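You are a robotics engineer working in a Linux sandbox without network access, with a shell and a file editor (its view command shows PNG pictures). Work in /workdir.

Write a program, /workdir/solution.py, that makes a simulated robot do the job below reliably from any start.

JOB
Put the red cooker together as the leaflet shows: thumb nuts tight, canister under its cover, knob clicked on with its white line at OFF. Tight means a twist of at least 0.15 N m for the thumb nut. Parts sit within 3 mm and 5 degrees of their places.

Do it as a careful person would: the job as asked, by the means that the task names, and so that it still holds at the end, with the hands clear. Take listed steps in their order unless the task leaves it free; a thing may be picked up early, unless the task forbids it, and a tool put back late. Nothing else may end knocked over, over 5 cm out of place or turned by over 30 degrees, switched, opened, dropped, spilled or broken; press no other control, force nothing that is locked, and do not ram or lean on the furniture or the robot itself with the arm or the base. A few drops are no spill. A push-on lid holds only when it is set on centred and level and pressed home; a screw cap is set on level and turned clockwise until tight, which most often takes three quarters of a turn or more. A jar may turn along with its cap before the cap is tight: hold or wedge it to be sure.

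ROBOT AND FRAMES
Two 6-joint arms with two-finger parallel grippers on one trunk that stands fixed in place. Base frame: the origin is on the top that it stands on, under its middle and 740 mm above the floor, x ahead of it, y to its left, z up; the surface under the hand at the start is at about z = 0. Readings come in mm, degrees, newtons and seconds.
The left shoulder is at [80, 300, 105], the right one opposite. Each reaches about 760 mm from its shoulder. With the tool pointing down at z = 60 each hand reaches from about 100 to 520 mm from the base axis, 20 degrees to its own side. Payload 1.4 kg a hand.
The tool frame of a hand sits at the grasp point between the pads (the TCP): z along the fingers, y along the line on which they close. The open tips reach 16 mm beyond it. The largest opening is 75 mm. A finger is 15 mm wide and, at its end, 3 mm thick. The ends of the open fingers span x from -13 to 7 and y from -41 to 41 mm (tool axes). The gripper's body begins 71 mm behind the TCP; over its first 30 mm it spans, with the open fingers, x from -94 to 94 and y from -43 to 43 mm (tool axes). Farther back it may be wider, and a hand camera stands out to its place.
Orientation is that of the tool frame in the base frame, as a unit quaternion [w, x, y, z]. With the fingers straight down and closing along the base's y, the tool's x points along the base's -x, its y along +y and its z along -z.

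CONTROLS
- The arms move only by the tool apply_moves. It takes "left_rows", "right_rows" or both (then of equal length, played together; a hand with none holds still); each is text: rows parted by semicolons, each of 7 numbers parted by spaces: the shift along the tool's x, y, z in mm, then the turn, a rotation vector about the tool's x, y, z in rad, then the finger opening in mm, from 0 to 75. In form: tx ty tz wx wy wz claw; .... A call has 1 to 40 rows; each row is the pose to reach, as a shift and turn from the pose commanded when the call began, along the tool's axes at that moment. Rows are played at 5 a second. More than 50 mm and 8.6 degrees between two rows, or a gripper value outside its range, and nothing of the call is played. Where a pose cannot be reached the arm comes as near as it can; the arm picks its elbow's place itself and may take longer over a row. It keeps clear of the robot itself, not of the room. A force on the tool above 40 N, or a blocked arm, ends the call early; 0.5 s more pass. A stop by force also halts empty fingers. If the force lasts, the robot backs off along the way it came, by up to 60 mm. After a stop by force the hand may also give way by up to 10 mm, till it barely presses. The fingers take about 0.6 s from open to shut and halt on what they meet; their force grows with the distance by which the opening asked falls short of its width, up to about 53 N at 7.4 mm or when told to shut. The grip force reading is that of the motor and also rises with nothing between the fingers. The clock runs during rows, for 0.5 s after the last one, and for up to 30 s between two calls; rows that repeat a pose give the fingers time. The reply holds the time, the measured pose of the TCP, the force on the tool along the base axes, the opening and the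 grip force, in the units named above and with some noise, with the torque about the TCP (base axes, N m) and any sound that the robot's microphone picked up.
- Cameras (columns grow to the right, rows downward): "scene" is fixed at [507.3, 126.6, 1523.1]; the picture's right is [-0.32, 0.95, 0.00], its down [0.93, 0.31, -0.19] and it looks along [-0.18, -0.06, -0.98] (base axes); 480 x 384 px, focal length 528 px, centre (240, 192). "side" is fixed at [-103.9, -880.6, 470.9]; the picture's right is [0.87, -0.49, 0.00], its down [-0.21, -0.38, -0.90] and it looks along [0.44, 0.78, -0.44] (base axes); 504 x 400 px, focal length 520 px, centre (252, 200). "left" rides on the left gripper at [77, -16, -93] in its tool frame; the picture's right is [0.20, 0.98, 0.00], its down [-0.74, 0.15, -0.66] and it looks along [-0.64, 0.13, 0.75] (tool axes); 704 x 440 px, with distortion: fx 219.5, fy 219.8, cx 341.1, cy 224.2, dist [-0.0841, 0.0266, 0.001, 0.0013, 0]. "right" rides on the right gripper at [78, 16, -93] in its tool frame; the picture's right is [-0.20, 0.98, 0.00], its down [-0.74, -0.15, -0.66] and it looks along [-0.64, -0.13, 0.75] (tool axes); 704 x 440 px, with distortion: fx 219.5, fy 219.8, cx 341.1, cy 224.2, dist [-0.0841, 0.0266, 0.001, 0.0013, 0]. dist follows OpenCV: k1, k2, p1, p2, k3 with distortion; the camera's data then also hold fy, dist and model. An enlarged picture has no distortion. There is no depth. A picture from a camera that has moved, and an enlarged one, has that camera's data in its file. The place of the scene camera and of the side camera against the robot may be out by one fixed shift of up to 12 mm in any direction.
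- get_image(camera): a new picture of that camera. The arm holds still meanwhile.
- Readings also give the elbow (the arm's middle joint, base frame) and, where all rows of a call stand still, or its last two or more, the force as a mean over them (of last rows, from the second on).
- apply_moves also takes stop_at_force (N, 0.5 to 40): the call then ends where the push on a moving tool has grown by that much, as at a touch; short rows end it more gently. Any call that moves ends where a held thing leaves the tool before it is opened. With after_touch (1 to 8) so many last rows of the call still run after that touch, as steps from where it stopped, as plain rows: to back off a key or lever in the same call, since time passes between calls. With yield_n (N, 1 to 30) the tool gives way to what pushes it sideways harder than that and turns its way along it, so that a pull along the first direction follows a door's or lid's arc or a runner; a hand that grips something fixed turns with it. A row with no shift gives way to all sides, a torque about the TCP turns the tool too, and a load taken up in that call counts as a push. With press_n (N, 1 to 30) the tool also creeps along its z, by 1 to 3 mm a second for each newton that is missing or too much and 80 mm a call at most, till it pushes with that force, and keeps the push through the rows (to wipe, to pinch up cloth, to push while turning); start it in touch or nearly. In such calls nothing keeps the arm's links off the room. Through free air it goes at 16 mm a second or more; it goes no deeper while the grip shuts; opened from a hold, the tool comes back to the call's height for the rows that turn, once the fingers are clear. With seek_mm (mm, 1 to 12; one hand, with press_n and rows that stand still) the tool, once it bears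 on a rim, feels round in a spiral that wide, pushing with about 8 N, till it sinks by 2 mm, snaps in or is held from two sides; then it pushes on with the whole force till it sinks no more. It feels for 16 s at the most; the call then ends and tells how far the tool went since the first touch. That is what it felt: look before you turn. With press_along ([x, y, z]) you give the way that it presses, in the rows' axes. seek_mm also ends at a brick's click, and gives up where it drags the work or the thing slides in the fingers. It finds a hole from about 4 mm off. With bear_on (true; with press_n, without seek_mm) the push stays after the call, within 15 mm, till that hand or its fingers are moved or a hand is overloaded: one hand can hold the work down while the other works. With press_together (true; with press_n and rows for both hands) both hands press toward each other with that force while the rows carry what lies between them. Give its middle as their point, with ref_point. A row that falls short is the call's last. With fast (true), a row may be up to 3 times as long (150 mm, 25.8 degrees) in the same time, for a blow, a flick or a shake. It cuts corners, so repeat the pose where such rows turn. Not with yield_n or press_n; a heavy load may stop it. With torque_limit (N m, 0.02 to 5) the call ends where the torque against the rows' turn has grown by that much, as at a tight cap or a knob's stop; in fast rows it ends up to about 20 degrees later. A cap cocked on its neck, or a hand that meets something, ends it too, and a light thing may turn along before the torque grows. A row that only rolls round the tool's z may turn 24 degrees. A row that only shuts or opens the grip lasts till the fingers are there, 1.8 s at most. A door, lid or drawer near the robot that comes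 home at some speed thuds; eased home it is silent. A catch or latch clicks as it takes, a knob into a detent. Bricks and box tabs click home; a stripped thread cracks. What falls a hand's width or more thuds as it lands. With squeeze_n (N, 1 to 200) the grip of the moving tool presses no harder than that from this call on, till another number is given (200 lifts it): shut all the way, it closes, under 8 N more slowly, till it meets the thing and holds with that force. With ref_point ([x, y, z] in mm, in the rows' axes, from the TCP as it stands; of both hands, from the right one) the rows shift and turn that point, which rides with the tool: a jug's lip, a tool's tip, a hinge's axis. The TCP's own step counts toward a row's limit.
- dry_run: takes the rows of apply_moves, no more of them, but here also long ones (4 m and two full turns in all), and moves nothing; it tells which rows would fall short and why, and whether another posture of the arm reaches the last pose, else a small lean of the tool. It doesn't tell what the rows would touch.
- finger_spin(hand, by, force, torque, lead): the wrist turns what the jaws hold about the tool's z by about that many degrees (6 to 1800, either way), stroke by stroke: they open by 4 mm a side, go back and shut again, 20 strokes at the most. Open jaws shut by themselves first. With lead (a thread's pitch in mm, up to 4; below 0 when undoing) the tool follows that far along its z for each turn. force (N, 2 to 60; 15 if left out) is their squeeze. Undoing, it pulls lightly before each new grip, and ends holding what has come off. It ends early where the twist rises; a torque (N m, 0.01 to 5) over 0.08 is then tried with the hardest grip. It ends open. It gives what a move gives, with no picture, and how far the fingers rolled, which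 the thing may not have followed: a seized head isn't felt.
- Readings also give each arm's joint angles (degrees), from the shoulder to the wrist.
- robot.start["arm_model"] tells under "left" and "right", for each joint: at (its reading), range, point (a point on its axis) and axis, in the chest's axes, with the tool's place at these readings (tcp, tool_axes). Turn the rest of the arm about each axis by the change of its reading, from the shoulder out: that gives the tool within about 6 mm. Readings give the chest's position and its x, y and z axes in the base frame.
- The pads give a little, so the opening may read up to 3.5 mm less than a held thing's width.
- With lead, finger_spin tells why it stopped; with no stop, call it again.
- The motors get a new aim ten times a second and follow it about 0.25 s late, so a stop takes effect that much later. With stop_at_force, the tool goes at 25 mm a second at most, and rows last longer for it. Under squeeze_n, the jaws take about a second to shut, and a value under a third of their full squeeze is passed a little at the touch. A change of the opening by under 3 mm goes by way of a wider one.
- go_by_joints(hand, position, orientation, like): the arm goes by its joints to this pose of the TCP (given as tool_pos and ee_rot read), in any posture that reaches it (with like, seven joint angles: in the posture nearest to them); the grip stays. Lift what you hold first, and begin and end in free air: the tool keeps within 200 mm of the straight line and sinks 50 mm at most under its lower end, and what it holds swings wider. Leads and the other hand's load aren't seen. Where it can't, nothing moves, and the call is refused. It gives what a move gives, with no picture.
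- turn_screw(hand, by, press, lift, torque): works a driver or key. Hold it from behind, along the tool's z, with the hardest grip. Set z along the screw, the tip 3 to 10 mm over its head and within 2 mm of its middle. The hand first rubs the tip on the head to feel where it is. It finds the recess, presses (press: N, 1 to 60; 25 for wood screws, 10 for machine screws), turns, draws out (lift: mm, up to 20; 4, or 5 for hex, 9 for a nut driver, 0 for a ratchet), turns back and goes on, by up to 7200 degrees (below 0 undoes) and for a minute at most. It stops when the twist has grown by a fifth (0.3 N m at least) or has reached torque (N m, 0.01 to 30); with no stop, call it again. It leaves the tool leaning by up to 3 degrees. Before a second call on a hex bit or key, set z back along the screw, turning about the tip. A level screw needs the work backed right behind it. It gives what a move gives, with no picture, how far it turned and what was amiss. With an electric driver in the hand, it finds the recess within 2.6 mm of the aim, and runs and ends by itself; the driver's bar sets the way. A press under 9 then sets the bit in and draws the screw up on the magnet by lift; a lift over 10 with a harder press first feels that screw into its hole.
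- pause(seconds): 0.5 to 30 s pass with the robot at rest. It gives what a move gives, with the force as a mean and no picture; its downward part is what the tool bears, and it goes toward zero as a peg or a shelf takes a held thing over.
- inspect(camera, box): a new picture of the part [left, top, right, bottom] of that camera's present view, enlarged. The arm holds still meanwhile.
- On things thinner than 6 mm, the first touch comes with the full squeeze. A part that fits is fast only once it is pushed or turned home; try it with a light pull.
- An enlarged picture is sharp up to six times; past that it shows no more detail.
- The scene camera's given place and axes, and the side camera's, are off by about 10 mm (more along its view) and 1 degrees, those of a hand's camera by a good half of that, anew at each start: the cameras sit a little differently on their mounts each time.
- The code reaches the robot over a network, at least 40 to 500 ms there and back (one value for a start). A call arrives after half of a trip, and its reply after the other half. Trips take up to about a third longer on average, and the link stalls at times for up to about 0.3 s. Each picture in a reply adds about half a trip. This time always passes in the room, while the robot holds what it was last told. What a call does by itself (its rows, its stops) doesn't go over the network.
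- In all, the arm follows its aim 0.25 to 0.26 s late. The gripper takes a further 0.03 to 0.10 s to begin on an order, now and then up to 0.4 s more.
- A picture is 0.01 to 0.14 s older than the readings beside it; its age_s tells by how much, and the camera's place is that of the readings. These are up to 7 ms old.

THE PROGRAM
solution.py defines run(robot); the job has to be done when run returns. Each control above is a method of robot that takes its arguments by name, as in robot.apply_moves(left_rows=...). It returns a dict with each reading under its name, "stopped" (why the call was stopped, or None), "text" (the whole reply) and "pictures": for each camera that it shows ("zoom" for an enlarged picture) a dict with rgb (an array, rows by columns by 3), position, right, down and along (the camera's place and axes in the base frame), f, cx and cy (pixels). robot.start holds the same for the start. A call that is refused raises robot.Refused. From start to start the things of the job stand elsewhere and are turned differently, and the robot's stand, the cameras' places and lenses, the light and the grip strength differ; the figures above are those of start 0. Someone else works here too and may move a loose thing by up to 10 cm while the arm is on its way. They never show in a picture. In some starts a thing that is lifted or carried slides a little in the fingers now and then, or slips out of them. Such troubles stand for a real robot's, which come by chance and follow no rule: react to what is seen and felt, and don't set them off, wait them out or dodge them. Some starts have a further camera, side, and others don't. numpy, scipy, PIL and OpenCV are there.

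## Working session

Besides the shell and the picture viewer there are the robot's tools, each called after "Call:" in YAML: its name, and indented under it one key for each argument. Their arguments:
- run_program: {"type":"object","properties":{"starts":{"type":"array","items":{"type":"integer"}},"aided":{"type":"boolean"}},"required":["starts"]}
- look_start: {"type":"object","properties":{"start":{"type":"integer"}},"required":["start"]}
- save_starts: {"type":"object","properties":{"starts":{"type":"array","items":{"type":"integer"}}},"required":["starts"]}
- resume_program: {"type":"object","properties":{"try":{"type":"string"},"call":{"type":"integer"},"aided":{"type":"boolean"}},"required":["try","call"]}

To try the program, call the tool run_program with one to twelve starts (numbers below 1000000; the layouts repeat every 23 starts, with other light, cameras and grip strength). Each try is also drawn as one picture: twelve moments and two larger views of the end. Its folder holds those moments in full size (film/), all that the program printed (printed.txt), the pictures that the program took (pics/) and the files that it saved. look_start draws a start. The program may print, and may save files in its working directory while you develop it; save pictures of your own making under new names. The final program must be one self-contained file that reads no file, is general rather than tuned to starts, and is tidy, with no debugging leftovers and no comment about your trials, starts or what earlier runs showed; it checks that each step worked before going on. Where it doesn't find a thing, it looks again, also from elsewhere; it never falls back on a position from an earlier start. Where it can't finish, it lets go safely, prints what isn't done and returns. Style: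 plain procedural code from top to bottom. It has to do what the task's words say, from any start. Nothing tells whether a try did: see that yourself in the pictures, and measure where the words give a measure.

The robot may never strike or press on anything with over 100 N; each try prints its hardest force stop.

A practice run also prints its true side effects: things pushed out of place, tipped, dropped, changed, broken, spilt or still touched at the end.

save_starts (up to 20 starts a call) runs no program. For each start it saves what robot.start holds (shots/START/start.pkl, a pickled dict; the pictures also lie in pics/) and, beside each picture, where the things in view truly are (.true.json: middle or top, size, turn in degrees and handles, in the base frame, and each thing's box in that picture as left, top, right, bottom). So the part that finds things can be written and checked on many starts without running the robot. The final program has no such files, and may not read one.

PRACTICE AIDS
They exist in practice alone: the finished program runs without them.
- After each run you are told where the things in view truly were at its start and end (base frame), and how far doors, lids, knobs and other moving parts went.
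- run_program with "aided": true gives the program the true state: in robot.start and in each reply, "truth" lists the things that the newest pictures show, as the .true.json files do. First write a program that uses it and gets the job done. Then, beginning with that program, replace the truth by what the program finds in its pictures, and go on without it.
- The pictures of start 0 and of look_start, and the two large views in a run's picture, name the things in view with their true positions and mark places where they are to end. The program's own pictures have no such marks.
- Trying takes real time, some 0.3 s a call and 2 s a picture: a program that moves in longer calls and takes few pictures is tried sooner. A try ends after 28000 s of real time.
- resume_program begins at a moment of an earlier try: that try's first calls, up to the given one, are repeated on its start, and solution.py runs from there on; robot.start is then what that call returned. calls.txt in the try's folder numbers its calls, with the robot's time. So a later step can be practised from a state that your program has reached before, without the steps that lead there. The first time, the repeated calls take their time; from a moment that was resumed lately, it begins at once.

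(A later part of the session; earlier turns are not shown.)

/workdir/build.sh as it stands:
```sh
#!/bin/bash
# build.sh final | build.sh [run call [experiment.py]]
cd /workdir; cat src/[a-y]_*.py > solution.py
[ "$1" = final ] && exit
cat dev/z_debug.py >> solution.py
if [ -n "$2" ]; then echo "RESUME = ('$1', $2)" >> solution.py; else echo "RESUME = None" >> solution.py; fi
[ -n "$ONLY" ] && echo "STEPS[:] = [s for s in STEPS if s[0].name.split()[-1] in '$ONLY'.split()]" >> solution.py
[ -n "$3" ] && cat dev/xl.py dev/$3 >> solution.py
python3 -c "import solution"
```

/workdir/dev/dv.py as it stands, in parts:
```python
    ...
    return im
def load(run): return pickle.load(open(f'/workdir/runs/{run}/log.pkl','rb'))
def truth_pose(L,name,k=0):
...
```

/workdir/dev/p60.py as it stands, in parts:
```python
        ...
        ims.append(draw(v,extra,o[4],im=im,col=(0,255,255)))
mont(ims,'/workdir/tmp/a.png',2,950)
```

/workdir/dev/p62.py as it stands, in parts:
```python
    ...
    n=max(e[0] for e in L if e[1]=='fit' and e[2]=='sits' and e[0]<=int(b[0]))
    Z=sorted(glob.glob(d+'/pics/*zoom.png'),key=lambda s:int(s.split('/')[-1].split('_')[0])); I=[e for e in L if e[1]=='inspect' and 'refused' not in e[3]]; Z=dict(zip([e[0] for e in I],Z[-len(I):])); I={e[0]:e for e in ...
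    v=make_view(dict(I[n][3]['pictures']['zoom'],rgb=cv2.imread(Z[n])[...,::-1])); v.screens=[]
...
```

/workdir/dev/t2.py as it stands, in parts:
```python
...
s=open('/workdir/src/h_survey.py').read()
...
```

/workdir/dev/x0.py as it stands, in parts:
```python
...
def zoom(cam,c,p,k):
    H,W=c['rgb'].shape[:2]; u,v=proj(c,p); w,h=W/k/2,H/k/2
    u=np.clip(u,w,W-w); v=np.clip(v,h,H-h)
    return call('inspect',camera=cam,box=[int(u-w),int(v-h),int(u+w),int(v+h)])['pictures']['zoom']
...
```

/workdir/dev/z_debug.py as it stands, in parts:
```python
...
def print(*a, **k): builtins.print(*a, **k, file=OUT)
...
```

```bash
cd /workdir; ./build.sh final; python3 -c "import solution"; python3 -m pyflakes solution.py 2>&1 | head; awk 'length>120' solution.py | head; cp solution.py tmp/final_039.py; rm -rf src_039; cp -r src src_039; wc -l solution.py
```

```text
python3.13: No module named pyflakes
2182 solution.py
```

Call:
run_program:
  starts: [267,275,231,233,235,237,239,241,245,247,249,251]

```text
start 267: the program ran to its end; ended at 1689 s after 646 calls; force stops 0; side effects: none; picture: runs/039_start267/film.png
truly, at the start (base frame, mm): red cooker middle [360.0, 27.0, 42.0], turned -91.0 degrees; drip pan middle [413.0, 469.0, 19.0], turned 93.0 degrees; burner base middle [209.0, 449.0, 21.0], turned 110.0 degrees; flame ring middle [33.0, 166.0, 7.0], turned -14.0 degrees; burner cap middle [249.0, 300.0, 16.0], turned 81.0 degrees; pot prong middle [262.0, -188.0, 34.0], turned 178.0 degrees; pot prong middle [260.0, -235.0, 34.0], turned 178.0 degrees; pot prong middle [258.0, -282.0, 34.0], turned 178.0 degrees; pot prong middle [257.0, -328.0, 34.0], turned 178.0 degrees; blue gas canister middle [429.0, -206.0, 37.0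], turned -92.0 degrees; canister cover middle [425.0, -309.0, 21.0], turned -92.0 degrees; thumb nut middle [409.0, -491.0, 9.0], turned 41.0 degrees; thumb nut middle [460.0, -495.0, 9.0], turned -170.0 degrees; control knob middle [273.0, -508.0, 13.0], turned -52.0 degrees; slotted draining board middle [361.0, -291.0, 13.0], turned -92.0 degrees; grey draining board middle [375.0, 353.0, 4.0], turned -90.0 degrees
truly, at the end (base frame, mm): red cooker middle [359.0, 27.0, 42.0], turned -90.0 degrees; drip pan middle [361.0, 73.0, 71.0], turned -90.0 degrees; burner base middle [360.0, 74.0, 76.0], turned 35.0 degrees; flame ring middle [186.0, 445.0, 12.0], turned 76.0 degrees; burner cap middle [249.0, 300.0, 16.0], turned 81.0 degrees; pot prong middle [262.0, -188.0, 34.0], turned 178.0 degrees; pot prong middle [260.0, -235.0, 34.0], turned 178.0 degrees; pot prong middle [258.0, -282.0, 34.0], turned 178.0 degrees; pot prong middle [257.0, -328.0, 34.0], turned 178.0 degrees; blue gas canister middle [429.0, -206.0, 37.0], turned -92.0 degrees; canister cover middle [425.0, -309.0, 21.0], turned -92.0 degrees; thumb nut middle [421.0, 11.0, 72.0], turned 121.0 degrees; thumb nut middle [298.0, 136.0, 72.0], turned -77.0 degrees; control knob middle [273.0, -508.0, 13.0], turned -52.0 degrees; grey draining board middle [375.0, 353.0, 4.0], turned -90.0 degrees; slotted draining board middle [361.0, -291.0, 13.0], turned -92.0 degrees
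Setback: the flame ring does not lie as it seemed to.
Setback: no hand can bring the flame ring to its place.
Setback: no hand can bring the flame ring to its place.
Setback: no hand can bring the flame ring to its place.
Setback: no hand can bring the flame ring to its place.
Setback: no hand can bring the flame ring to its place.
Setback: the left arm was held up.
Setback: the left arm was held up.
Setback: the left arm was held up.
Setback: the left arm was held up.
Not fitted: flame ring, burner cap, pot prong, control knob, gas canister, canister cover.

start 275: the program ran to its end; ended at 1802 s after 766 calls; force stops 0; side effects: none; picture: runs/039_start275/film.png
truly, at the start (base frame, mm): red cooker middle [387.0, 140.0, 42.0], turned -90.0 degrees; drip pan middle [435.0, 531.0, 19.0], turned 16.0 degrees; burner base middle [136.0, 435.0, 13.0], turned -27.0 degrees; flame ring middle [129.0, 553.0, 7.0], turned 168.0 degrees; burner cap middle [226.0, 651.0, 8.0], turned 30.0 degrees; pot prong middle [272.0, -87.0, 34.0], turned 180.0 degrees; pot prong middle [272.0, -134.0, 34.0], turned 180.0 degrees; pot prong middle [272.0, -181.0, 34.0], turned 180.0 degrees; pot prong middle [272.0, -228.0, 34.0], turned 180.0 degrees; blue gas canister middle [440.0, -99.0, 37.0], turned -90.0 degrees; canister cover middle [440.0, -202.0, 21.0], turned -90.0 degrees; thumb nut middle [433.0, -310.0, 17.0], turned -173.0 degrees; thumb nut middle [450.0, -387.0, 9.0], turned -17.0 degrees; control knob middle [269.0, -338.0, 13.0], turned 17.0 degrees; slotted draining board middle [375.0, -187.0, 13.0], turned -90.0 degrees; grey draining board middle [375.0, 453.0, 4.0], turned -90.0 degrees
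truly, at the end (base frame, mm): red cooker middle [388.0, 141.0, 42.0], turned -89.0 degrees; drip pan middle [388.0, 188.0, 71.0], turned -89.0 degrees; burner base middle [388.0, 188.0, 76.0], turned -153.0 degrees; flame ring middle [388.0, 188.0, 88.0], turned 81.0 degrees; burner cap middle [387.0, 188.0, 97.0], turned 139.0 degrees; pot prong middle [455.0, 188.0, 89.0], turned 1.0 degrees; pot prong middle [387.0, 254.0, 89.0], turned 90.0 degrees; pot prong middle [322.0, 187.0, 89.0], turned -180.0 degrees; pot prong middle [389.0, 122.0, 89.0], turned -89.0 degrees; blue gas canister middle [421.0, 29.0, 41.0], turned -89.0 degrees; canister cover middle [421.0, 29.0, 79.0], turned -89.0 degrees; thumb nut middle [450.0, 127.0, 72.0], turned -133.0 degrees; thumb nut middle [325.0, 249.0, 72.0], turned 48.0 degrees; control knob middle [296.0, 28.0, 86.0], turned -89.0 degrees; grey draining board middle [375.0, 453.0, 4.0], turned -90.0 degrees; slotted draining board middle [375.0, -187.0, 13.0], turned -90.0 degrees
The cooker is put together.

start 231: the program ran to its end; ended at 2699 s after 1135 calls; force stops 2, the hardest at 40 N; side effects: none; picture: runs/039_start231/film.png
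truly, at the start (base frame, mm): red cooker middle [395.0, 238.0, 42.0], turned -90.0 degrees; drip pan middle [494.0, 626.0, 19.0], turned -11.0 degrees; burner base middle [117.0, 446.0, 13.0], turned 100.0 degrees; flame ring middle [144.0, 574.0, 7.0], turned -97.0 degrees; burner cap middle [322.0, 640.0, 16.0], turned 104.0 degrees; pot prong middle [272.0, 13.0, 34.0], turned 180.0 degrees; pot prong middle [272.0, -34.0, 34.0], turned 180.0 degrees; pot prong middle [272.0, -81.0, 34.0], turned 180.0 degrees; pot prong middle [272.0, -128.0, 34.0], turned 180.0 degrees; blue gas canister middle [440.0, 1.0, 37.0], turned -90.0 degrees; canister cover middle [440.0, -102.0, 21.0], turned -90.0 degrees; thumb nut middle [387.0, -266.0, 9.0], turned 84.0 degrees; thumb nut middle [414.0, -311.0, 9.0], turned -90.0 degrees; control knob middle [126.0, -185.0, 13.0], turned -180.0 degrees; slotted draining board middle [375.0, -87.0, 13.0], turned -90.0 degrees; cooker leaflet middle [650.0, 233.0, 133.0], turned -90.0 degrees
truly, at the end (base frame, mm): red cooker middle [395.0, 238.0, 42.0], turned -89.0 degrees; drip pan middle [395.0, 285.0, 71.0], turned -89.0 degrees; burner base middle [395.0, 286.0, 76.0], turned 22.0 degrees; flame ring middle [396.0, 286.0, 88.0], turned -159.0 degrees; burner cap middle [396.0, 286.0, 97.0], turned 50.0 degrees; pot prong middle [329.0, 285.0, 89.0], turned -180.0 degrees; pot prong middle [462.0, 286.0, 89.0], turned 1.0 degrees; pot prong middle [395.0, 351.0, 89.0], turned 90.0 degrees; pot prong middle [396.0, 219.0, 89.0], turned -89.0 degrees; blue gas canister middle [426.0, 127.0, 41.0], turned -89.0 degrees; canister cover middle [427.0, 126.0, 79.0], turned -89.0 degrees; thumb nut middle [332.0, 347.0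, 72.0], turned -170.0 degrees; thumb nut middle [457.0, 224.0, 72.0], turned 23.0 degrees; control knob middle [303.0, 125.0, 86.0], turned -89.0 degrees; grey draining board middle [375.0, 553.0, 4.0], turned -90.0 degrees; green t-shirt middle [564.0, -585.0, 35.0], its own corners (two of the hem, then the upper outer ends) [[483.0, -580.0, 2.0], [559.0, -562.0, 1.0], [580.0, -683.0, 1.0], [503.0, -512.0, 3.0]], the middle of its top edge [656.0, -638.0, 2.0], 17% lying open
Setback: the left arm was held up.
Setback: the burner base is not in the fingers.
Setback: the pot prong is not in the fingers.
Setback: the left arm was held up.
Setback: the pot prong is not in the fingers.
The cooker is put together.

start 233: the program ran to its end; ended at 1668 s after 780 calls; force stops 0; side effects: none; picture: runs/039_start233/film.png
truly, at the start (base frame, mm): red cooker middle [266.0, 35.0, 42.0], turned 4.0 degrees; drip pan middle [428.0, 418.0, 19.0], turned -99.0 degrees; burner base middle [261.0, 489.0, 19.0], turned -76.0 degrees; flame ring middle [237.0, 378.0, 15.0], turned 79.0 degrees; burner cap middle [209.0, 288.0, 16.0], turned -74.0 degrees; pot prong middle [271.0, -174.0, 34.0], turned 178.0 degrees; pot prong middle [270.0, -221.0, 34.0], turned 178.0 degrees; pot prong middle [268.0, -268.0, 34.0], turned 178.0 degrees; pot prong middle [267.0, -315.0, 34.0], turned 178.0 degrees; blue gas canister middle [439.0, -192.0, 37.0], turned -92.0 degrees; canister cover middle [459.0, -351.0, 21.0], turned -89.0 degrees; thumb nut middle [424.0, -503.0, 9.0], turned 150.0 degrees; thumb nut middle [586.0, -445.0, 9.0], turned -101.0 degrees; control knob middle [198.0, -393.0, 21.0], turned -7.0 degrees; grey draining board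 middle [364.0, 345.0, 4.0], turned -94.0 degrees; slotted draining board middle [371.0, -278.0, 13.0], turned -92.0 degrees
truly, at the end (base frame, mm): red cooker middle [266.0, 36.0, 42.0], turned 4.0 degrees; drip pan middle [218.0, 32.0, 71.0], turned -176.0 degrees; burner base middle [219.0, 33.0, 76.0], turned 139.0 degrees; flame ring middle [219.0, 32.0, 88.0], turned -33.0 degrees; burner cap middle [219.0, 32.0, 97.0], turned -159.0 degrees; pot prong middle [214.0, 98.0, 89.0], turned 94.0 degrees; pot prong middle [153.0, 27.0, 89.0], turned -176.0 degrees; pot prong middle [222.0, -34.0, 89.0], turned -85.0 degrees; pot prong middle [284.0, 37.0, 89.0], turned 4.0 degrees; blue gas canister middle [375.0, 75.0, 41.0], turned 4.0 degrees; canister cover middle [375.0, 75.0, 79.0], turned 4.0 degrees; thumb nut middle [161.0, -33.0, 72.0], turned -108.0 degrees; thumb nut middle [276.0, 99.0, 72.0], turned -50.0 degrees; control knob middle [384.0, -49.0, 86.0], turned 4.0 degrees; grey draining board middle [364.0, 345.0, 4.0], turned -94.0 degrees; slotted draining board middle [371.0, -279.0, 13.0], turned -92.0 degrees
Setback: the gas canister has slid too far in the fingers.
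The cooker is put together.

start 235: the program ran to its end; ended at 1994 s after 850 calls; force stops 0; side effects: none; picture: runs/039_start235/film.png
truly, at the start (base frame, mm): red cooker middle [359.0, 21.0, 42.0], turned 7.0 degrees; drip pan middle [450.0, 447.0, 19.0], turned -4.0 degrees; burner base middle [271.0, 490.0, 19.0], turned -165.0 degrees; flame ring middle [466.0, 262.0, 15.0], turned -51.0 degrees; burner cap middle [227.0, 394.0, 16.0], turned 178.0 degrees; pot prong middle [262.0, -172.0, 34.0], turned 178.0 degrees; pot prong middle [260.0, -219.0, 34.0], turned 178.0 degrees; pot prong middle [258.0, -266.0, 34.0], turned 178.0 degrees; pot prong middle [256.0, -313.0, 34.0], turned 178.0 degrees; blue gas canister middle [429.0, -191.0, 37.0], turned -92.0 degrees; canister cover middle [425.0, -294.0, 21.0], turned -92.0 degrees; thumb nut middle [348.0, -485.0, 9.0], turned -57.0 degrees; thumb nut middle [531.0, -463.0, 9.0], turned -67.0 degrees; control knob middle [253.0, -442.0, 13.0], turned 109.0 degrees; slotted draining board middle [361.0, -276.0, 13.0], turned -92.0 degrees; grey draining board middle [375.0, 353.0, 4.0], turned -90.0 degrees
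truly, at the end (base frame, mm): red cooker middle [359.0, 22.0, 42.0], turned 7.0 degrees; drip pan middle [313.0, 17.0, 71.0], turned 7.0 degrees; burner base middle [313.0, 16.0, 76.0], turned 70.0 degrees; flame ring middle [313.0, 16.0, 88.0], turned -85.0 degrees; burner cap middle [313.0, 16.0, 97.0], turned 88.0 degrees; pot prong middle [305.0, 83.0, 89.0], turned 97.0 degrees; pot prong middle [248.0, 9.0, 89.0], turned -173.0 degrees; pot prong middle [321.0, -49.0, 89.0], turned -83.0 degrees; pot prong middle [379.0, 25.0, 89.0], turned 7.0 degrees; blue gas canister middle [467.0, 65.0, 41.0], turned 7.0 degrees; canister cover middle [467.0, 66.0, 79.0], turned 7.0 degrees; thumb nut middle [258.0, -53.0, 72.0], turned 32.0 degrees; thumb nut middle [367.0, 85.0, 72.0], turned 17.0 degrees; control knob middle [481.0, -58.0, 86.0], turned 7.0 degrees; grey draining board middle [375.0, 353.0, 4.0], turned -90.0 degrees; slotted draining board middle [361.0, -277.0, 13.0], turned -92.0 degrees
The cooker is put together.

start 237: the program ran to its end; ended at 1720 s after 848 calls; force stops 1, the hardest at 52 N; side effects: none; picture: runs/039_start237/film.png
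truly, at the start (base frame, mm): red cooker middle [397.0, 226.0, 42.0], turned -92.0 degrees; drip pan middle [442.0, 627.0, 19.0], turned 6.0 degrees; burner base middle [124.0, 684.0, 13.0], turned 83.0 degrees; flame ring middle [73.0, 547.0, 7.0], turned -121.0 degrees; burner cap middle [178.0, 295.0, 8.0], turned 165.0 degrees; pot prong middle [250.0, 14.0, 34.0], turned 178.0 degrees; pot prong middle [248.0, -33.0, 34.0], turned 178.0 degrees; pot prong middle [247.0, -80.0, 34.0], turned 178.0 degrees; pot prong middle [246.0, -127.0, 34.0], turned 178.0 degrees; blue gas canister middle [417.0, -3.0, 37.0], turned -92.0 degrees; canister cover middle [456.0, -104.0, 21.0], turned 84.0 degrees; thumb nut middle [405.0, -197.0, 17.0], turned 42.0 degrees; thumb nut middle [431.0, -311.0, 9.0], turned -66.0 degrees; control knob middle [234.0, -229.0, 18.0], turned 65.0 degrees; cooker leaflet middle [643.0, 256.0, 133.0], turned -90.0 degrees; slotted draining board middle [350.0, -89.0, 13.0], turned -92.0 degrees
truly, at the end (base frame, mm): red cooker middle [395.0, 227.0, 42.0], turned -92.0 degrees; drip pan middle [397.0, 273.0, 71.0], turned -92.0 degrees; burner base middle [397.0, 274.0, 76.0], turned 2.0 degrees; flame ring middle [396.0, 274.0, 88.0], turned 140.0 degrees; burner cap middle [397.0, 274.0, 97.0], turned -20.0 degrees; pot prong middle [399.0, 339.0, 89.0], turned 88.0 degrees; pot prong middle [331.0, 275.0, 89.0], turned 178.0 degrees; pot prong middle [463.0, 271.0, 89.0], turned -2.0 degrees; pot prong middle [395.0, 207.0, 89.0], turned -91.0 degrees; blue gas canister middle [423.0, 114.0, 41.0], turned -92.0 degrees; canister cover middle [423.0, 113.0, 79.0], turned 88.0 degrees; thumb nut middle [337.0, 338.0, 72.0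], turned 103.0 degrees; thumb nut middle [457.0, 210.0, 72.0], turned -63.0 degrees; control knob middle [299.0, 118.0, 86.0], turned -91.0 degrees; grey draining board middle [354.0, 543.0, 4.0], turned -89.0 degrees; green t-shirt middle [564.0, -585.0, 35.0], its own corners (two of the hem, then the upper outer ends) [[483.0, -580.0, 2.0], [559.0, -562.0, 1.0], [580.0, -683.0, 1.0], [503.0, -512.0, 3.0]], the middle of its top edge [656.0, -638.0, 2.0], 17% lying open
Setback: the left arm was held up.
Setback: the canister cover is not in the fingers.
Setback: the canister cover does not sit in its place.
The cooker is put together.

start 239: the program ran to its end; ended at 1676 s after 785 calls; force stops 0; side effects: none; picture: runs/039_start239/film.png
truly, at the start (base frame, mm): red cooker middle [364.0, -77.0, 42.0], turned -88.0 degrees; drip pan middle [450.0, 286.0, 19.0], turned -97.0 degrees; burner base middle [217.0, 333.0, 21.0], turned -174.0 degrees; flame ring middle [197.0, 164.0, 14.0], turned -1.0 degrees; burner cap middle [132.0, -31.0, 8.0], turned -17.0 degrees; pot prong middle [272.0, -287.0, 34.0], turned 180.0 degrees; pot prong middle [272.0, -334.0, 34.0], turned 180.0 degrees; pot prong middle [272.0, -381.0, 34.0], turned 180.0 degrees; pot prong middle [272.0, -428.0, 34.0], turned 180.0 degrees; blue gas canister middle [440.0, -299.0, 37.0], turned -90.0 degrees; canister cover middle [440.0, -402.0, 21.0], turned -90.0 degrees; thumb nut middle [513.0, -561.0, 9.0], turned 138.0 degrees; thumb nut middle [691.0, -371.0, 9.0], turned 84.0 degrees; control knob middle [318.0, -523.0, 20.0], turned -109.0 degrees; grey draining board middle [368.0, 247.0, 4.0], turned -87.0 degrees; slotted draining board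 middle [375.0, -387.0, 13.0], turned -90.0 degrees
truly, at the end (base frame, mm): red cooker middle [362.0, -78.0, 42.0], turned -88.0 degrees; drip pan middle [360.0, -31.0, 71.0], turned -88.0 degrees; burner base middle [360.0, -31.0, 76.0], turned 35.0 degrees; flame ring middle [360.0, -30.0, 88.0], turned 100.0 degrees; burner cap middle [360.0, -30.0, 97.0], turned -59.0 degrees; pot prong middle [358.0, 36.0, 89.0], turned 92.0 degrees; pot prong middle [294.0, -33.0, 89.0], turned -178.0 degrees; pot prong middle [363.0, -96.0, 89.0], turned -88.0 degrees; pot prong middle [427.0, -28.0, 89.0], turned 2.0 degrees; blue gas canister middle [397.0, -189.0, 41.0], turned -88.0 degrees; canister cover middle [397.0, -189.0, 79.0], turned 92.0 degrees; thumb nut middle [425.0, -91.0, 72.0], turned -172.0 degrees; thumb nut middle [296.0, 28.0, 72.0], turned -159.0 degrees; control knob middle [274.0, -194.0, 86.0], turned -88.0 degrees; grey draining board middle [368.0, 247.0, 4.0], turned -87.0 degrees; slotted draining board middle [376.0, -387.0, 13.0], turned -90.0 degrees
The cooker is put together.

start 241: the program ran to its end; ended at 1784 s after 862 calls; force stops 0; side effects: none; picture: runs/039_start241/film.png
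truly, at the start (base frame, mm): red cooker middle [395.0, 136.0, 42.0], turned -87.0 degrees; drip pan middle [480.0, 480.0, 19.0], turned 101.0 degrees; burner base middle [206.0, 529.0, 21.0], turned -94.0 degrees; flame ring middle [191.0, 169.0, 7.0], turned 77.0 degrees; burner cap middle [196.0, 332.0, 13.0], turned 124.0 degrees; pot prong middle [272.0, -87.0, 34.0], turned 180.0 degrees; pot prong middle [272.0, -134.0, 34.0], turned 180.0 degrees; pot prong middle [272.0, -181.0, 34.0], turned 180.0 degrees; pot prong middle [272.0, -228.0, 34.0], turned 180.0 degrees; blue gas canister middle [440.0, -99.0, 37.0], turned -90.0 degrees; canister cover middle [440.0, -202.0, 21.0], turned -90.0 degrees; thumb nut middle [361.0, -308.0, 17.0], turned -176.0 degrees; thumb nut middle [509.0, -312.0, 17.0], turned 86.0 degrees; control knob middle [192.0, -367.0, 13.0], turned 120.0 degrees; slotted draining board middle [375.0, -187.0, 13.0], turned -90.0 degrees; grey draining board middle [375.0, 453.0, 4.0], turned -90.0 degrees
truly, at the end (base frame, mm): red cooker middle [395.0, 136.0, 42.0], turned -87.0 degrees; drip pan middle [394.0, 182.0, 71.0], turned 93.0 degrees; burner base middle [393.0, 182.0, 76.0], turned -167.0 degrees; flame ring middle [393.0, 182.0, 88.0], turned 150.0 degrees; burner cap middle [394.0, 182.0, 97.0], turned 132.0 degrees; pot prong middle [390.0, 248.0, 89.0], turned 93.0 degrees; pot prong middle [327.0, 179.0, 89.0], turned -178.0 degrees; pot prong middle [397.0, 116.0, 89.0], turned -87.0 degrees; pot prong middle [460.0, 185.0, 89.0], turned 3.0 degrees; blue gas canister middle [433.0, 25.0, 41.0], turned -87.0 degrees; canister cover middle [432.0, 25.0, 79.0], turned -87.0 degrees; thumb nut middle [458.0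, 124.0, 72.0], turned -126.0 degrees; thumb nut middle [328.0, 241.0, 72.0], turned -77.0 degrees; control knob middle [308.0, 19.0, 86.0], turned -87.0 degrees; grey draining board middle [375.0, 453.0, 4.0], turned -90.0 degrees; slotted draining board middle [375.0, -187.0, 13.0], turned -90.0 degrees
The cooker is put together.

start 245: the program ran to its end; ended at 2156 s after 1031 calls; force stops 0; side effects: none; picture: runs/039_start245/film.png
truly, at the start (base frame, mm): red cooker middle [394.0, 90.0, 42.0], turned -87.0 degrees; drip pan middle [441.0, 457.0, 19.0], turned 94.0 degrees; burner base middle [227.0, 386.0, 21.0], turned -167.0 degrees; flame ring middle [250.0, 589.0, 7.0], turned -18.0 degrees; burner cap middle [192.0, 82.0, 8.0], turned 14.0 degrees; pot prong middle [271.0, -129.0, 34.0], turned 179.0 degrees; pot prong middle [271.0, -176.0, 34.0], turned 179.0 degrees; pot prong middle [270.0, -223.0, 34.0], turned 179.0 degrees; pot prong middle [270.0, -270.0, 34.0], turned 179.0 degrees; blue gas canister middle [439.0, -143.0, 37.0], turned -91.0 degrees; canister cover middle [438.0, -246.0, 21.0], turned -91.0 degrees; thumb nut middle [358.0, -352.0, 17.0], turned 25.0 degrees; thumb nut middle [367.0, -462.0, 9.0], turned 33.0 degrees; control knob middle [190.0, -281.0, 18.0], turned -17.0 degrees; slotted draining board middle [373.0, -230.0, 13.0], turned -91.0 degrees; grey draining board middle [375.0, 403.0, 4.0], turned -90.0 degrees
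truly, at the end (base frame, mm): red cooker middle [389.0, 88.0, 42.0], turned -88.0 degrees; drip pan middle [387.0, 136.0, 71.0], turned 92.0 degrees; burner base middle [387.0, 135.0, 76.0], turned 180.0 degrees; flame ring middle [387.0, 135.0, 88.0], turned 80.0 degrees; burner cap middle [387.0, 136.0, 97.0], turned 77.0 degrees; pot prong middle [385.0, 202.0, 89.0], turned 91.0 degrees; pot prong middle [389.0, 69.0, 89.0], turned -88.0 degrees; pot prong middle [453.0, 137.0, 89.0], turned 2.0 degrees; pot prong middle [321.0, 133.0, 89.0], turned -179.0 degrees; blue gas canister middle [424.0, -23.0, 41.0], turned -88.0 degrees; canister cover middle [423.0, -23.0, 79.0], turned 92.0 degrees; thumb nut middle [324.0, 195.0, 72.0], turned 11.0 degrees; thumb nut middle [452.0, 75.0, 72.0], turned 100.0 degrees; control knob middle [300.0, -27.0, 86.0], turned -89.0 degrees; grey draining board middle [375.0, 403.0, 4.0], turned -90.0 degrees; slotted draining board middle [373.0, -230.0, 13.0], turned -91.0 degrees
Setback: the thumb nut does not lie as it seemed to.
The cooker is put together.

start 247: the program ran to its end; ended at 2164 s after 921 calls; force stops 0; side effects: none; picture: runs/039_start247/film.png
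truly, at the start (base frame, mm): red cooker middle [401.0, 27.0, 42.0], turned -94.0 degrees; drip pan middle [498.0, 408.0, 19.0], turned 89.0 degrees; burner base middle [244.0, 249.0, 21.0], turned 25.0 degrees; flame ring middle [193.0, 438.0, 14.0], turned -118.0 degrees; burner cap middle [172.0, 38.0, 8.0], turned -108.0 degrees; pot prong middle [272.0, -187.0, 34.0], turned 180.0 degrees; pot prong middle [272.0, -234.0, 34.0], turned 180.0 degrees; pot prong middle [272.0, -281.0, 34.0], turned 180.0 degrees; pot prong middle [272.0, -328.0, 34.0], turned 180.0 degrees; blue gas canister middle [440.0, -199.0, 37.0], turned -90.0 degrees; canister cover middle [440.0, -302.0, 21.0], turned -90.0 degrees; thumb nut middle [410.0, -436.0, 13.0], turned -2.0 degrees; thumb nut middle [639.0, -365.0, 9.0], turned 142.0 degrees; control knob middle [225.0, -424.0, 19.0], turned 174.0 degrees; slotted draining board middle [375.0, -287.0, 13.0], turned -90.0 degrees; grey draining board middle [366.0, 354.0, 4.0], turned -92.0 degrees
truly, at the end (base frame, mm): red cooker middle [399.0, 25.0, 42.0], turned -95.0 degrees; drip pan middle [402.0, 71.0, 71.0], turned 85.0 degrees; burner base middle [402.0, 71.0, 76.0], turned -43.0 degrees; flame ring middle [402.0, 71.0, 88.0], turned 73.0 degrees; burner cap middle [402.0, 71.0, 97.0], turned -84.0 degrees; pot prong middle [336.0, 77.0, 89.0], turned 175.0 degrees; pot prong middle [407.0, 137.0, 89.0], turned 85.0 degrees; pot prong middle [396.0, 5.0, 89.0], turned -94.0 degrees; pot prong middle [468.0, 66.0, 89.0], turned -6.0 degrees; blue gas canister middle [420.0, -89.0, 41.0], turned -95.0 degrees; canister cover middle [421.0, -89.0, 79.0], turned 85.0 degrees; thumb nut middle [346.0, 139.0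, 72.0], turned 170.0 degrees; thumb nut middle [459.0, 5.0, 72.0], turned 169.0 degrees; control knob middle [297.0, -79.0, 86.0], turned -95.0 degrees; grey draining board middle [366.0, 354.0, 4.0], turned -92.0 degrees; slotted draining board middle [375.0, -287.0, 13.0], turned -90.0 degrees
Setback: the thumb nut does not lie as it seemed to.
The cooker is put together.

start 249: the program ran to its end; ended at 1891 s after 857 calls; force stops 0; side effects: none; picture: runs/039_start249/film.png
truly, at the start (base frame, mm): red cooker middle [406.0, 126.0, 42.0], turned -92.0 degrees; drip pan middle [446.0, 497.0, 19.0], turned 173.0 degrees; burner base middle [274.0, 619.0, 13.0], turned 46.0 degrees; flame ring middle [197.0, 411.0, 13.0], turned 117.0 degrees; burner cap middle [173.0, 305.0, 8.0], turned 93.0 degrees; pot prong middle [272.0, -87.0, 34.0], turned 180.0 degrees; pot prong middle [272.0, -134.0, 34.0], turned 180.0 degrees; pot prong middle [272.0, -181.0, 34.0], turned -180.0 degrees; pot prong middle [272.0, -228.0, 34.0], turned -180.0 degrees; blue gas canister middle [440.0, -99.0, 37.0], turned -90.0 degrees; canister cover middle [440.0, -202.0, 21.0], turned -90.0 degrees; thumb nut middle [349.0, -391.0, 9.0], turned 46.0 degrees; thumb nut middle [484.0, -326.0, 10.0], turned -179.0 degrees; control knob middle [277.0, -327.0, 18.0], turned 13.0 degrees; slotted draining board middle [375.0, -187.0, 13.0], turned -90.0 degrees; grey draining board middle [375.0, 453.0, 4.0], turned -90.0 degrees
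truly, at the end (base frame, mm): red cooker middle [405.0, 126.0, 42.0], turned -92.0 degrees; drip pan middle [405.0, 173.0, 71.0], turned 88.0 degrees; burner base middle [406.0, 173.0, 76.0], turned 44.0 degrees; flame ring middle [405.0, 173.0, 88.0], turned 12.0 degrees; burner cap middle [405.0, 174.0, 97.0], turned 137.0 degrees; pot prong middle [407.0, 239.0, 89.0], turned 88.0 degrees; pot prong middle [339.0, 175.0, 89.0], turned 178.0 degrees; pot prong middle [472.0, 171.0, 89.0], turned -2.0 degrees; pot prong middle [403.0, 107.0, 89.0], turned -91.0 degrees; blue gas canister middle [432.0, 13.0, 41.0], turned -92.0 degrees; canister cover middle [432.0, 13.0, 79.0], turned -92.0 degrees; thumb nut middle [466.0, 109.0, 72.0], turned 92.0 degrees; thumb nut middle [346.0, 237.0, 72.0], turned -101.0 degrees; control knob middle [308.0, 17.0, 86.0], turned -92.0 degrees; grey draining board middle [375.0, 453.0, 4.0], turned -90.0 degrees; slotted draining board middle [375.0, -186.0, 13.0], turned -90.0 degrees
The cooker is put together.

start 251: the program ran to its end; ended at 2246 s after 989 calls; force stops 0; side effects: none; picture: runs/039_start251/film.png
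truly, at the start (base frame, mm): red cooker middle [374.0, 146.0, 42.0], turned -89.0 degrees; drip pan middle [427.0, 453.0, 19.0], turned -88.0 degrees; burner base middle [133.0, 629.0, 13.0], turned -58.0 degrees; flame ring middle [135.0, 453.0, 7.0], turned 36.0 degrees; burner cap middle [255.0, 541.0, 16.0], turned -62.0 degrees; pot prong middle [272.0, -87.0, 34.0], turned 180.0 degrees; pot prong middle [272.0, -134.0, 34.0], turned 180.0 degrees; pot prong middle [272.0, -181.0, 34.0], turned 180.0 degrees; pot prong middle [272.0, -228.0, 34.0], turned 180.0 degrees; blue gas canister middle [440.0, -99.0, 37.0], turned -90.0 degrees; canister cover middle [440.0, -202.0, 21.0], turned -90.0 degrees; thumb nut middle [411.0, -364.0, 9.0], turned 171.0 degrees; thumb nut middle [511.0, -299.0, 17.0], turned 86.0 degrees; control knob middle [279.0, -303.0, 21.0], turned -22.0 degrees; slotted draining board middle [375.0, -187.0, 13.0], turned -90.0 degrees; grey draining board middle [375.0, 453.0, 4.0], turned -90.0 degrees
truly, at the end (base frame, mm): red cooker middle [373.0, 145.0, 42.0], turned -90.0 degrees; drip pan middle [374.0, 191.0, 71.0], turned -90.0 degrees; burner base middle [373.0, 193.0, 76.0], turned -168.0 degrees; flame ring middle [374.0, 193.0, 88.0], turned -89.0 degrees; burner cap middle [374.0, 193.0, 97.0], turned -133.0 degrees; pot prong middle [373.0, 258.0, 89.0], turned 90.0 degrees; pot prong middle [440.0, 191.0, 89.0], turned 0.0 degrees; pot prong middle [374.0, 126.0, 89.0], turned -90.0 degrees; pot prong middle [308.0, 191.0, 89.0], turned 180.0 degrees; blue gas canister middle [404.0, 33.0, 41.0], turned -90.0 degrees; canister cover middle [404.0, 33.0, 79.0], turned -90.0 degrees; thumb nut middle [311.0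, 254.0, 72.0], turned -97.0 degrees; thumb nut middle [435.0, 130.0, 72.0], turned 137.0 degrees; control knob middle [280.0, 33.0, 86.0], turned -90.0 degrees; grey draining board middle [375.0, 453.0, 4.0], turned -90.0 degrees; slotted draining board middle [375.0, -187.0, 13.0], turned -90.0 degrees
Setback: the burner base does not lie as it seemed to.
Setback: the left arm was held up.
The cooker is put together.
```

View /workdir/runs/039_start267/film.png

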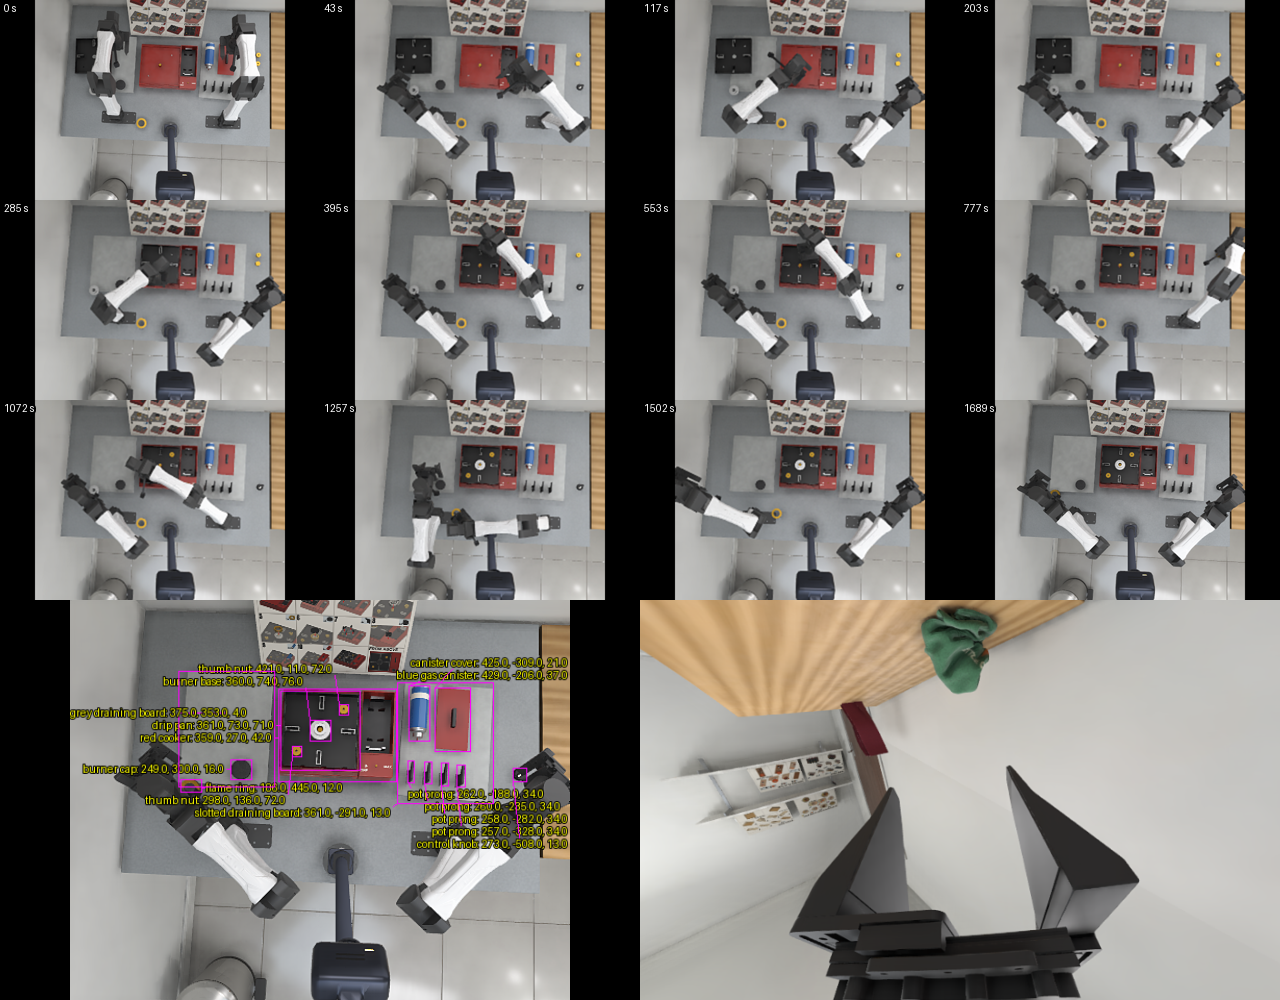

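```bash
cd /workdir; for s in 231 237 251 267; do echo == $s; grep -v "^[0-9]* [0-9.]* s \(apply_moves\|inspect\|pause\)$" runs/039_start$s/calls.txt | head -20; ls runs/039_start$s/pics | wc -l; done; ls runs/039_start237/pics | head -8; ls runs/039_start237/film; head -c 600 runs/039_start237/pics/$(ls runs/039_start237/pics | grep json | sed -n 30p)
```

```text
== 231
2 4.0 s go_by_joints
4 8.2 s go_by_joints
122 298.9 s go_by_joints
615 1562.2 s go_by_joints
735 1833.3 s go_by_joints
802 2002.8 s go_by_joints
885 2200.4 s go_by_joints
913 2281.4 s go_by_joints
648
== 237
2 3.6 s go_by_joints
4 7.1 s go_by_joints
412 1045.7 s go_by_joints
789 1615.8 s go_by_joints
522
== 251
2 4.0 s go_by_joints
4 8.1 s go_by_joints
511 1365.3 s go_by_joints
568
== 267
2 3.7 s go_by_joints
4 7.4 s go_by_joints
622 1643.8 s go_by_joints
392
000_left.json
000_left.png
000_right.json
000_right.png
000_scene.json
000_scene.png
000_side.json
000_side.png
00_0s.png
01_41s.png
02_114s.png
03_189s.png
04_269s.png
05_375s.png
06_588s.png
07_826s.png
08_1087s.png
09_1275s.png
10_1495s.png
11_1720s.png
{"position": [-96.7, 81.9, 1191.9], "right": [0.4012, -0.916, 0.0], "down": [-0.8641, -0.3785, -0.3318], "along": [0.3039, 0.1331, -0.9433], "f": 1613.4, "cx": -277.4, "cy": 242.5, "age_s": 0.115}
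```

```bash
cd /workdir; cat dev/story.py; sed -n 100,124p runs/039_start231/calls.txt | tr '\n' ';'; echo; sed -n 840,888p runs/039_start231/calls.txt | tr '\n' ';'; echo;  sed -n 385,414p runs/039_start237/calls.txt | tr '\n' ';'; echo; sed -n 470,512p runs/039_start251/calls.txt | tr '\n' ';'
```

```text
import sys,re,glob
# story.py run [starts]: one line per try: part:arm/width/lean(engage tries) and setbacks
for d in sorted(glob.glob(f'/workdir/runs/{sys.argv[1]}_start*'),key=lambda s:int(s.split('start')[-1])):
    s=d.split('start')[-1]
    if sys.argv[2:] and s not in sys.argv[2:]: continue
    out=[]; n=0
    for l in open(d+'/dev.txt'):
        m=re.search(r'\[(\d+)\] (.*)',l)
        if 'Error' in l or 'Not fitted' in l or 'Stopped' in l: out.append(l.strip())
        if not m: continue
        c,t=m.groups()
        if t.strip().startswith('swoop'): out[-1]+='.'
        p=re.match(r'PLAN \w+ (\w+) (\w)\w+ cost ([\d.]+).*seated (\w+) lean (\S+) w (\d+)',t)
        if p: out.append('%s@%s%s%s'%('~'*(p[4]=='False')+p[1][:4],c,p[2].upper(),p[6] if p[1] in ('prong','knob','cover') else '')+('(c%.0f)'%float(p[3]) if float(p[3])>4 else ''))
        if t.startswith(('SETBACK','REFUSED')): out.append('<<%s %s>>'%(c,t[8:]))
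        if t.startswith('!!'): out.append('{%s %s}'%(c,re.sub(r'apply_moves|None|stopped in row.*?\): |\(the readings.*|; the commanded.*','',t[3:]).strip()[:70]))
        if t.startswith('END'): out.append('%s@%s'%(t,c))
    print(s+':',' '.join(out))
100 261.4 s apply_moves;101 262.6 s apply_moves;102 265.5 s pause;103 265.8 s inspect;104 267.8 s apply_moves;105 269.0 s apply_moves;106 270.2 s apply_moves;107 271.5 s apply_moves;108 272.7 s apply_moves;109 273.9 s apply_moves;110 275.6 s apply_moves;111 276.9 s apply_moves;112 278.1 s apply_moves;113 279.9 s apply_moves;114 282.1 s apply_moves;115 284.9 s pause;116 285.2 s inspect;117 289.0 s apply_moves;118 290.9 s pause;119 292.5 s apply_moves;120 295.4 s apply_moves;121 297.9 s apply_moves;122 298.9 s go_by_joints;123 299.3 s inspect;124 301.4 s inspect;
840 2085.4 s apply_moves;841 2086.8 s apply_moves;842 2088.3 s apply_moves;843 2089.7 s apply_moves;844 2090.9 s apply_moves;845 2092.7 s apply_moves;846 2095.6 s apply_moves;847 2110.5 s apply_moves;848 2110.8 s inspect;849 2114.4 s apply_moves;850 2114.7 s inspect;851 2116.7 s apply_moves;852 2118.3 s apply_moves;853 2119.5 s apply_moves;854 2121.4 s apply_moves;855 2124.0 s apply_moves;856 2124.3 s inspect;857 2126.5 s apply_moves;858 2126.9 s inspect;859 2129.2 s apply_moves;860 2130.7 s apply_moves;861 2132.1 s apply_moves;862 2133.5 s apply_moves;863 2134.9 s apply_moves;864 2136.4 s apply_moves;865 2137.6 s apply_moves;866 2139.5 s apply_moves;867 2142.3 s apply_moves;868 2162.5 s apply_moves;869 2167.8 s apply_moves;870 2168.1 s inspect;871 2172.0 s apply_moves;872 2173.3 s apply_moves;873 2173.6 s inspect;874 2175.5 s apply_moves;875 2177.0 s apply_moves;876 2178.8 s apply_moves;877 2181.3 s apply_moves;878 2183.2 s pause;879 2185.0 s apply_moves;880 2187.8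 s apply_moves;881 2189.7 s apply_moves;882 2192.5 s apply_moves;883 2194.0 s apply_moves;884 2199.4 s apply_moves;885 2200.4 s go_by_joints;886 2200.7 s inspect;887 2204.7 s inspect;888 2205.7 s inspect;
385 998.3 s inspect;386 1005.2 s apply_moves;387 1005.3 s inspect;388 1005.9 s inspect;389 1007.5 s apply_moves;390 1008.5 s apply_moves;391 1008.5 s inspect;392 1009.1 s inspect;393 1011.7 s apply_moves;394 1013.9 s apply_moves;395 1015.1 s apply_moves;396 1016.4 s apply_moves;397 1017.4 s apply_moves;398 1018.4 s apply_moves;399 1018.4 s inspect;400 1019.0 s inspect;401 1021.0 s apply_moves;402 1023.0 s apply_moves;403 1023.0 s inspect;404 1023.6 s inspect;405 1031.5 s apply_moves;406 1031.5 s inspect;407 1034.2 s apply_moves;408 1035.7 s pause;409 1037.1 s apply_moves;410 1039.7 s apply_moves;411 1044.9 s apply_moves;412 1045.7 s go_by_joints;413 1045.8 s inspect;414 1048.4 s inspect;
470 1289.6 s apply_moves;471 1291.1 s apply_moves;472 1292.9 s apply_moves;473 1295.1 s apply_moves;474 1295.5 s inspect;475 1296.2 s inspect;476 1303.0 s apply_moves;477 1303.3 s inspect;478 1304.3 s inspect;479 1306.4 s pause;480 1308.0 s apply_moves;481 1310.9 s apply_moves;482 1312.7 s apply_moves;483 1315.6 s apply_moves;484 1319.6 s apply_moves;485 1321.1 s apply_moves;486 1321.4 s inspect;487 1323.8 s inspect;488 1324.6 s inspect;489 1325.2 s inspect;490 1329.2 s apply_moves;491 1329.6 s inspect;492 1332.2 s apply_moves;493 1332.5 s inspect;494 1335.0 s apply_moves;495 1336.2 s apply_moves;496 1336.5 s inspect;497 1338.5 s apply_moves;498 1340.2 s apply_moves;499 1341.8 s apply_moves;500 1343.0 s apply_moves;501 1344.9 s apply_moves;502 1347.1 s apply_moves;503 1347.4 s inspect;504 1350.5 s apply_moves;505 1352.3 s pause;506 1354.2 s apply_moves;507 1357.0 s apply_moves;508 1358.7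 s apply_moves;509 1361.6 s apply_moves;510 1364.2 s apply_moves;511 1365.3 s go_by_joints;512 1366.8 s apply_moves;
```

```bash
cd /workdir/dev; cat > fv.py <<'E'
"""pictures of a final-build run by call number: fv.py run:call,call ..."""
import sys,glob,json,cv2,numpy as np
ims=[]
for a in sys.argv[1:]:
    run,cs=a.split(':'); d=glob.glob(f'/workdir/runs/{run}')[0]
    C=[int(l.split()[0]) for l in open(d+'/calls.txt') if l.strip().endswith('inspect')]
    Z=sorted(glob.glob(d+'/pics/*zoom.png'),key=lambda s:int(s.split('/')[-1].split('_')[0]))
    M=dict(zip(C,Z))
    if len(C)!=len(Z): print('count',len(C),len(Z))
    for c in map(int,cs.split(',')):
        if c not in M: print('none',c); continue
        j=json.load(open(M[c][:-3]+'json')); print(run,c,j['position'],j['along'])
        ims.append(cv2.putText(cv2.resize(cv2.imread(M[c]),(640,400)),f'{run[-3:]} {c}',(5,22),0,.8,(0,255,255),2))
ims+=[ims[0]*0]*(-len(ims)%3)
cv2.imwrite('/workdir/tmp/a.png',np.vstack([np.hstack(ims[i:i+3]) for i in range(0,len(ims),3)]))
E
python3 fv.py 039_start231:103,116,123,870,873,886 039_start237:403,404,406 039_start251:496,503,493
```

```text
039_start231 103 [388.3, 542.1, 148.7] [0.0, 0.7364, -0.6766]
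039_start231 116 [387.0, 542.8, 151.2] [-0.0213, 0.7388, -0.6736]
039_start231 123 [3.0, 114.6, 1173.4] [0.234, 0.103, -0.9668]
039_start231 870 [125.6, -87.2, 166.6] [0.1404, 0.6748, -0.7245]
039_start231 873 [119.9, -83.0, 122.9] [0.1402, 0.6793, -0.7204]
039_start231 886 [3.0, 114.6, 1173.4] [0.234, 0.103, -0.9668]
039_start237 403 [305.6, 257.7, 201.5] [0.7455, 0.1294, -0.6539]
039_start237 404 [305.6, 257.5, 201.7] [0.7461, 0.1286, -0.6533]
039_start237 406 [198.2, 322.3, 198.8] [0.2198, -0.2725, -0.9367]
039_start251 496 [91.6, 505.2, 89.7] [-0.132, 0.9278, -0.349]
039_start251 503 [93.3, 505.6, 90.7] [-0.1215, 0.9318, -0.342]
039_start251 493 [98.1, 499.2, 119.7] [-0.1468, 0.9216, -0.3591]
```

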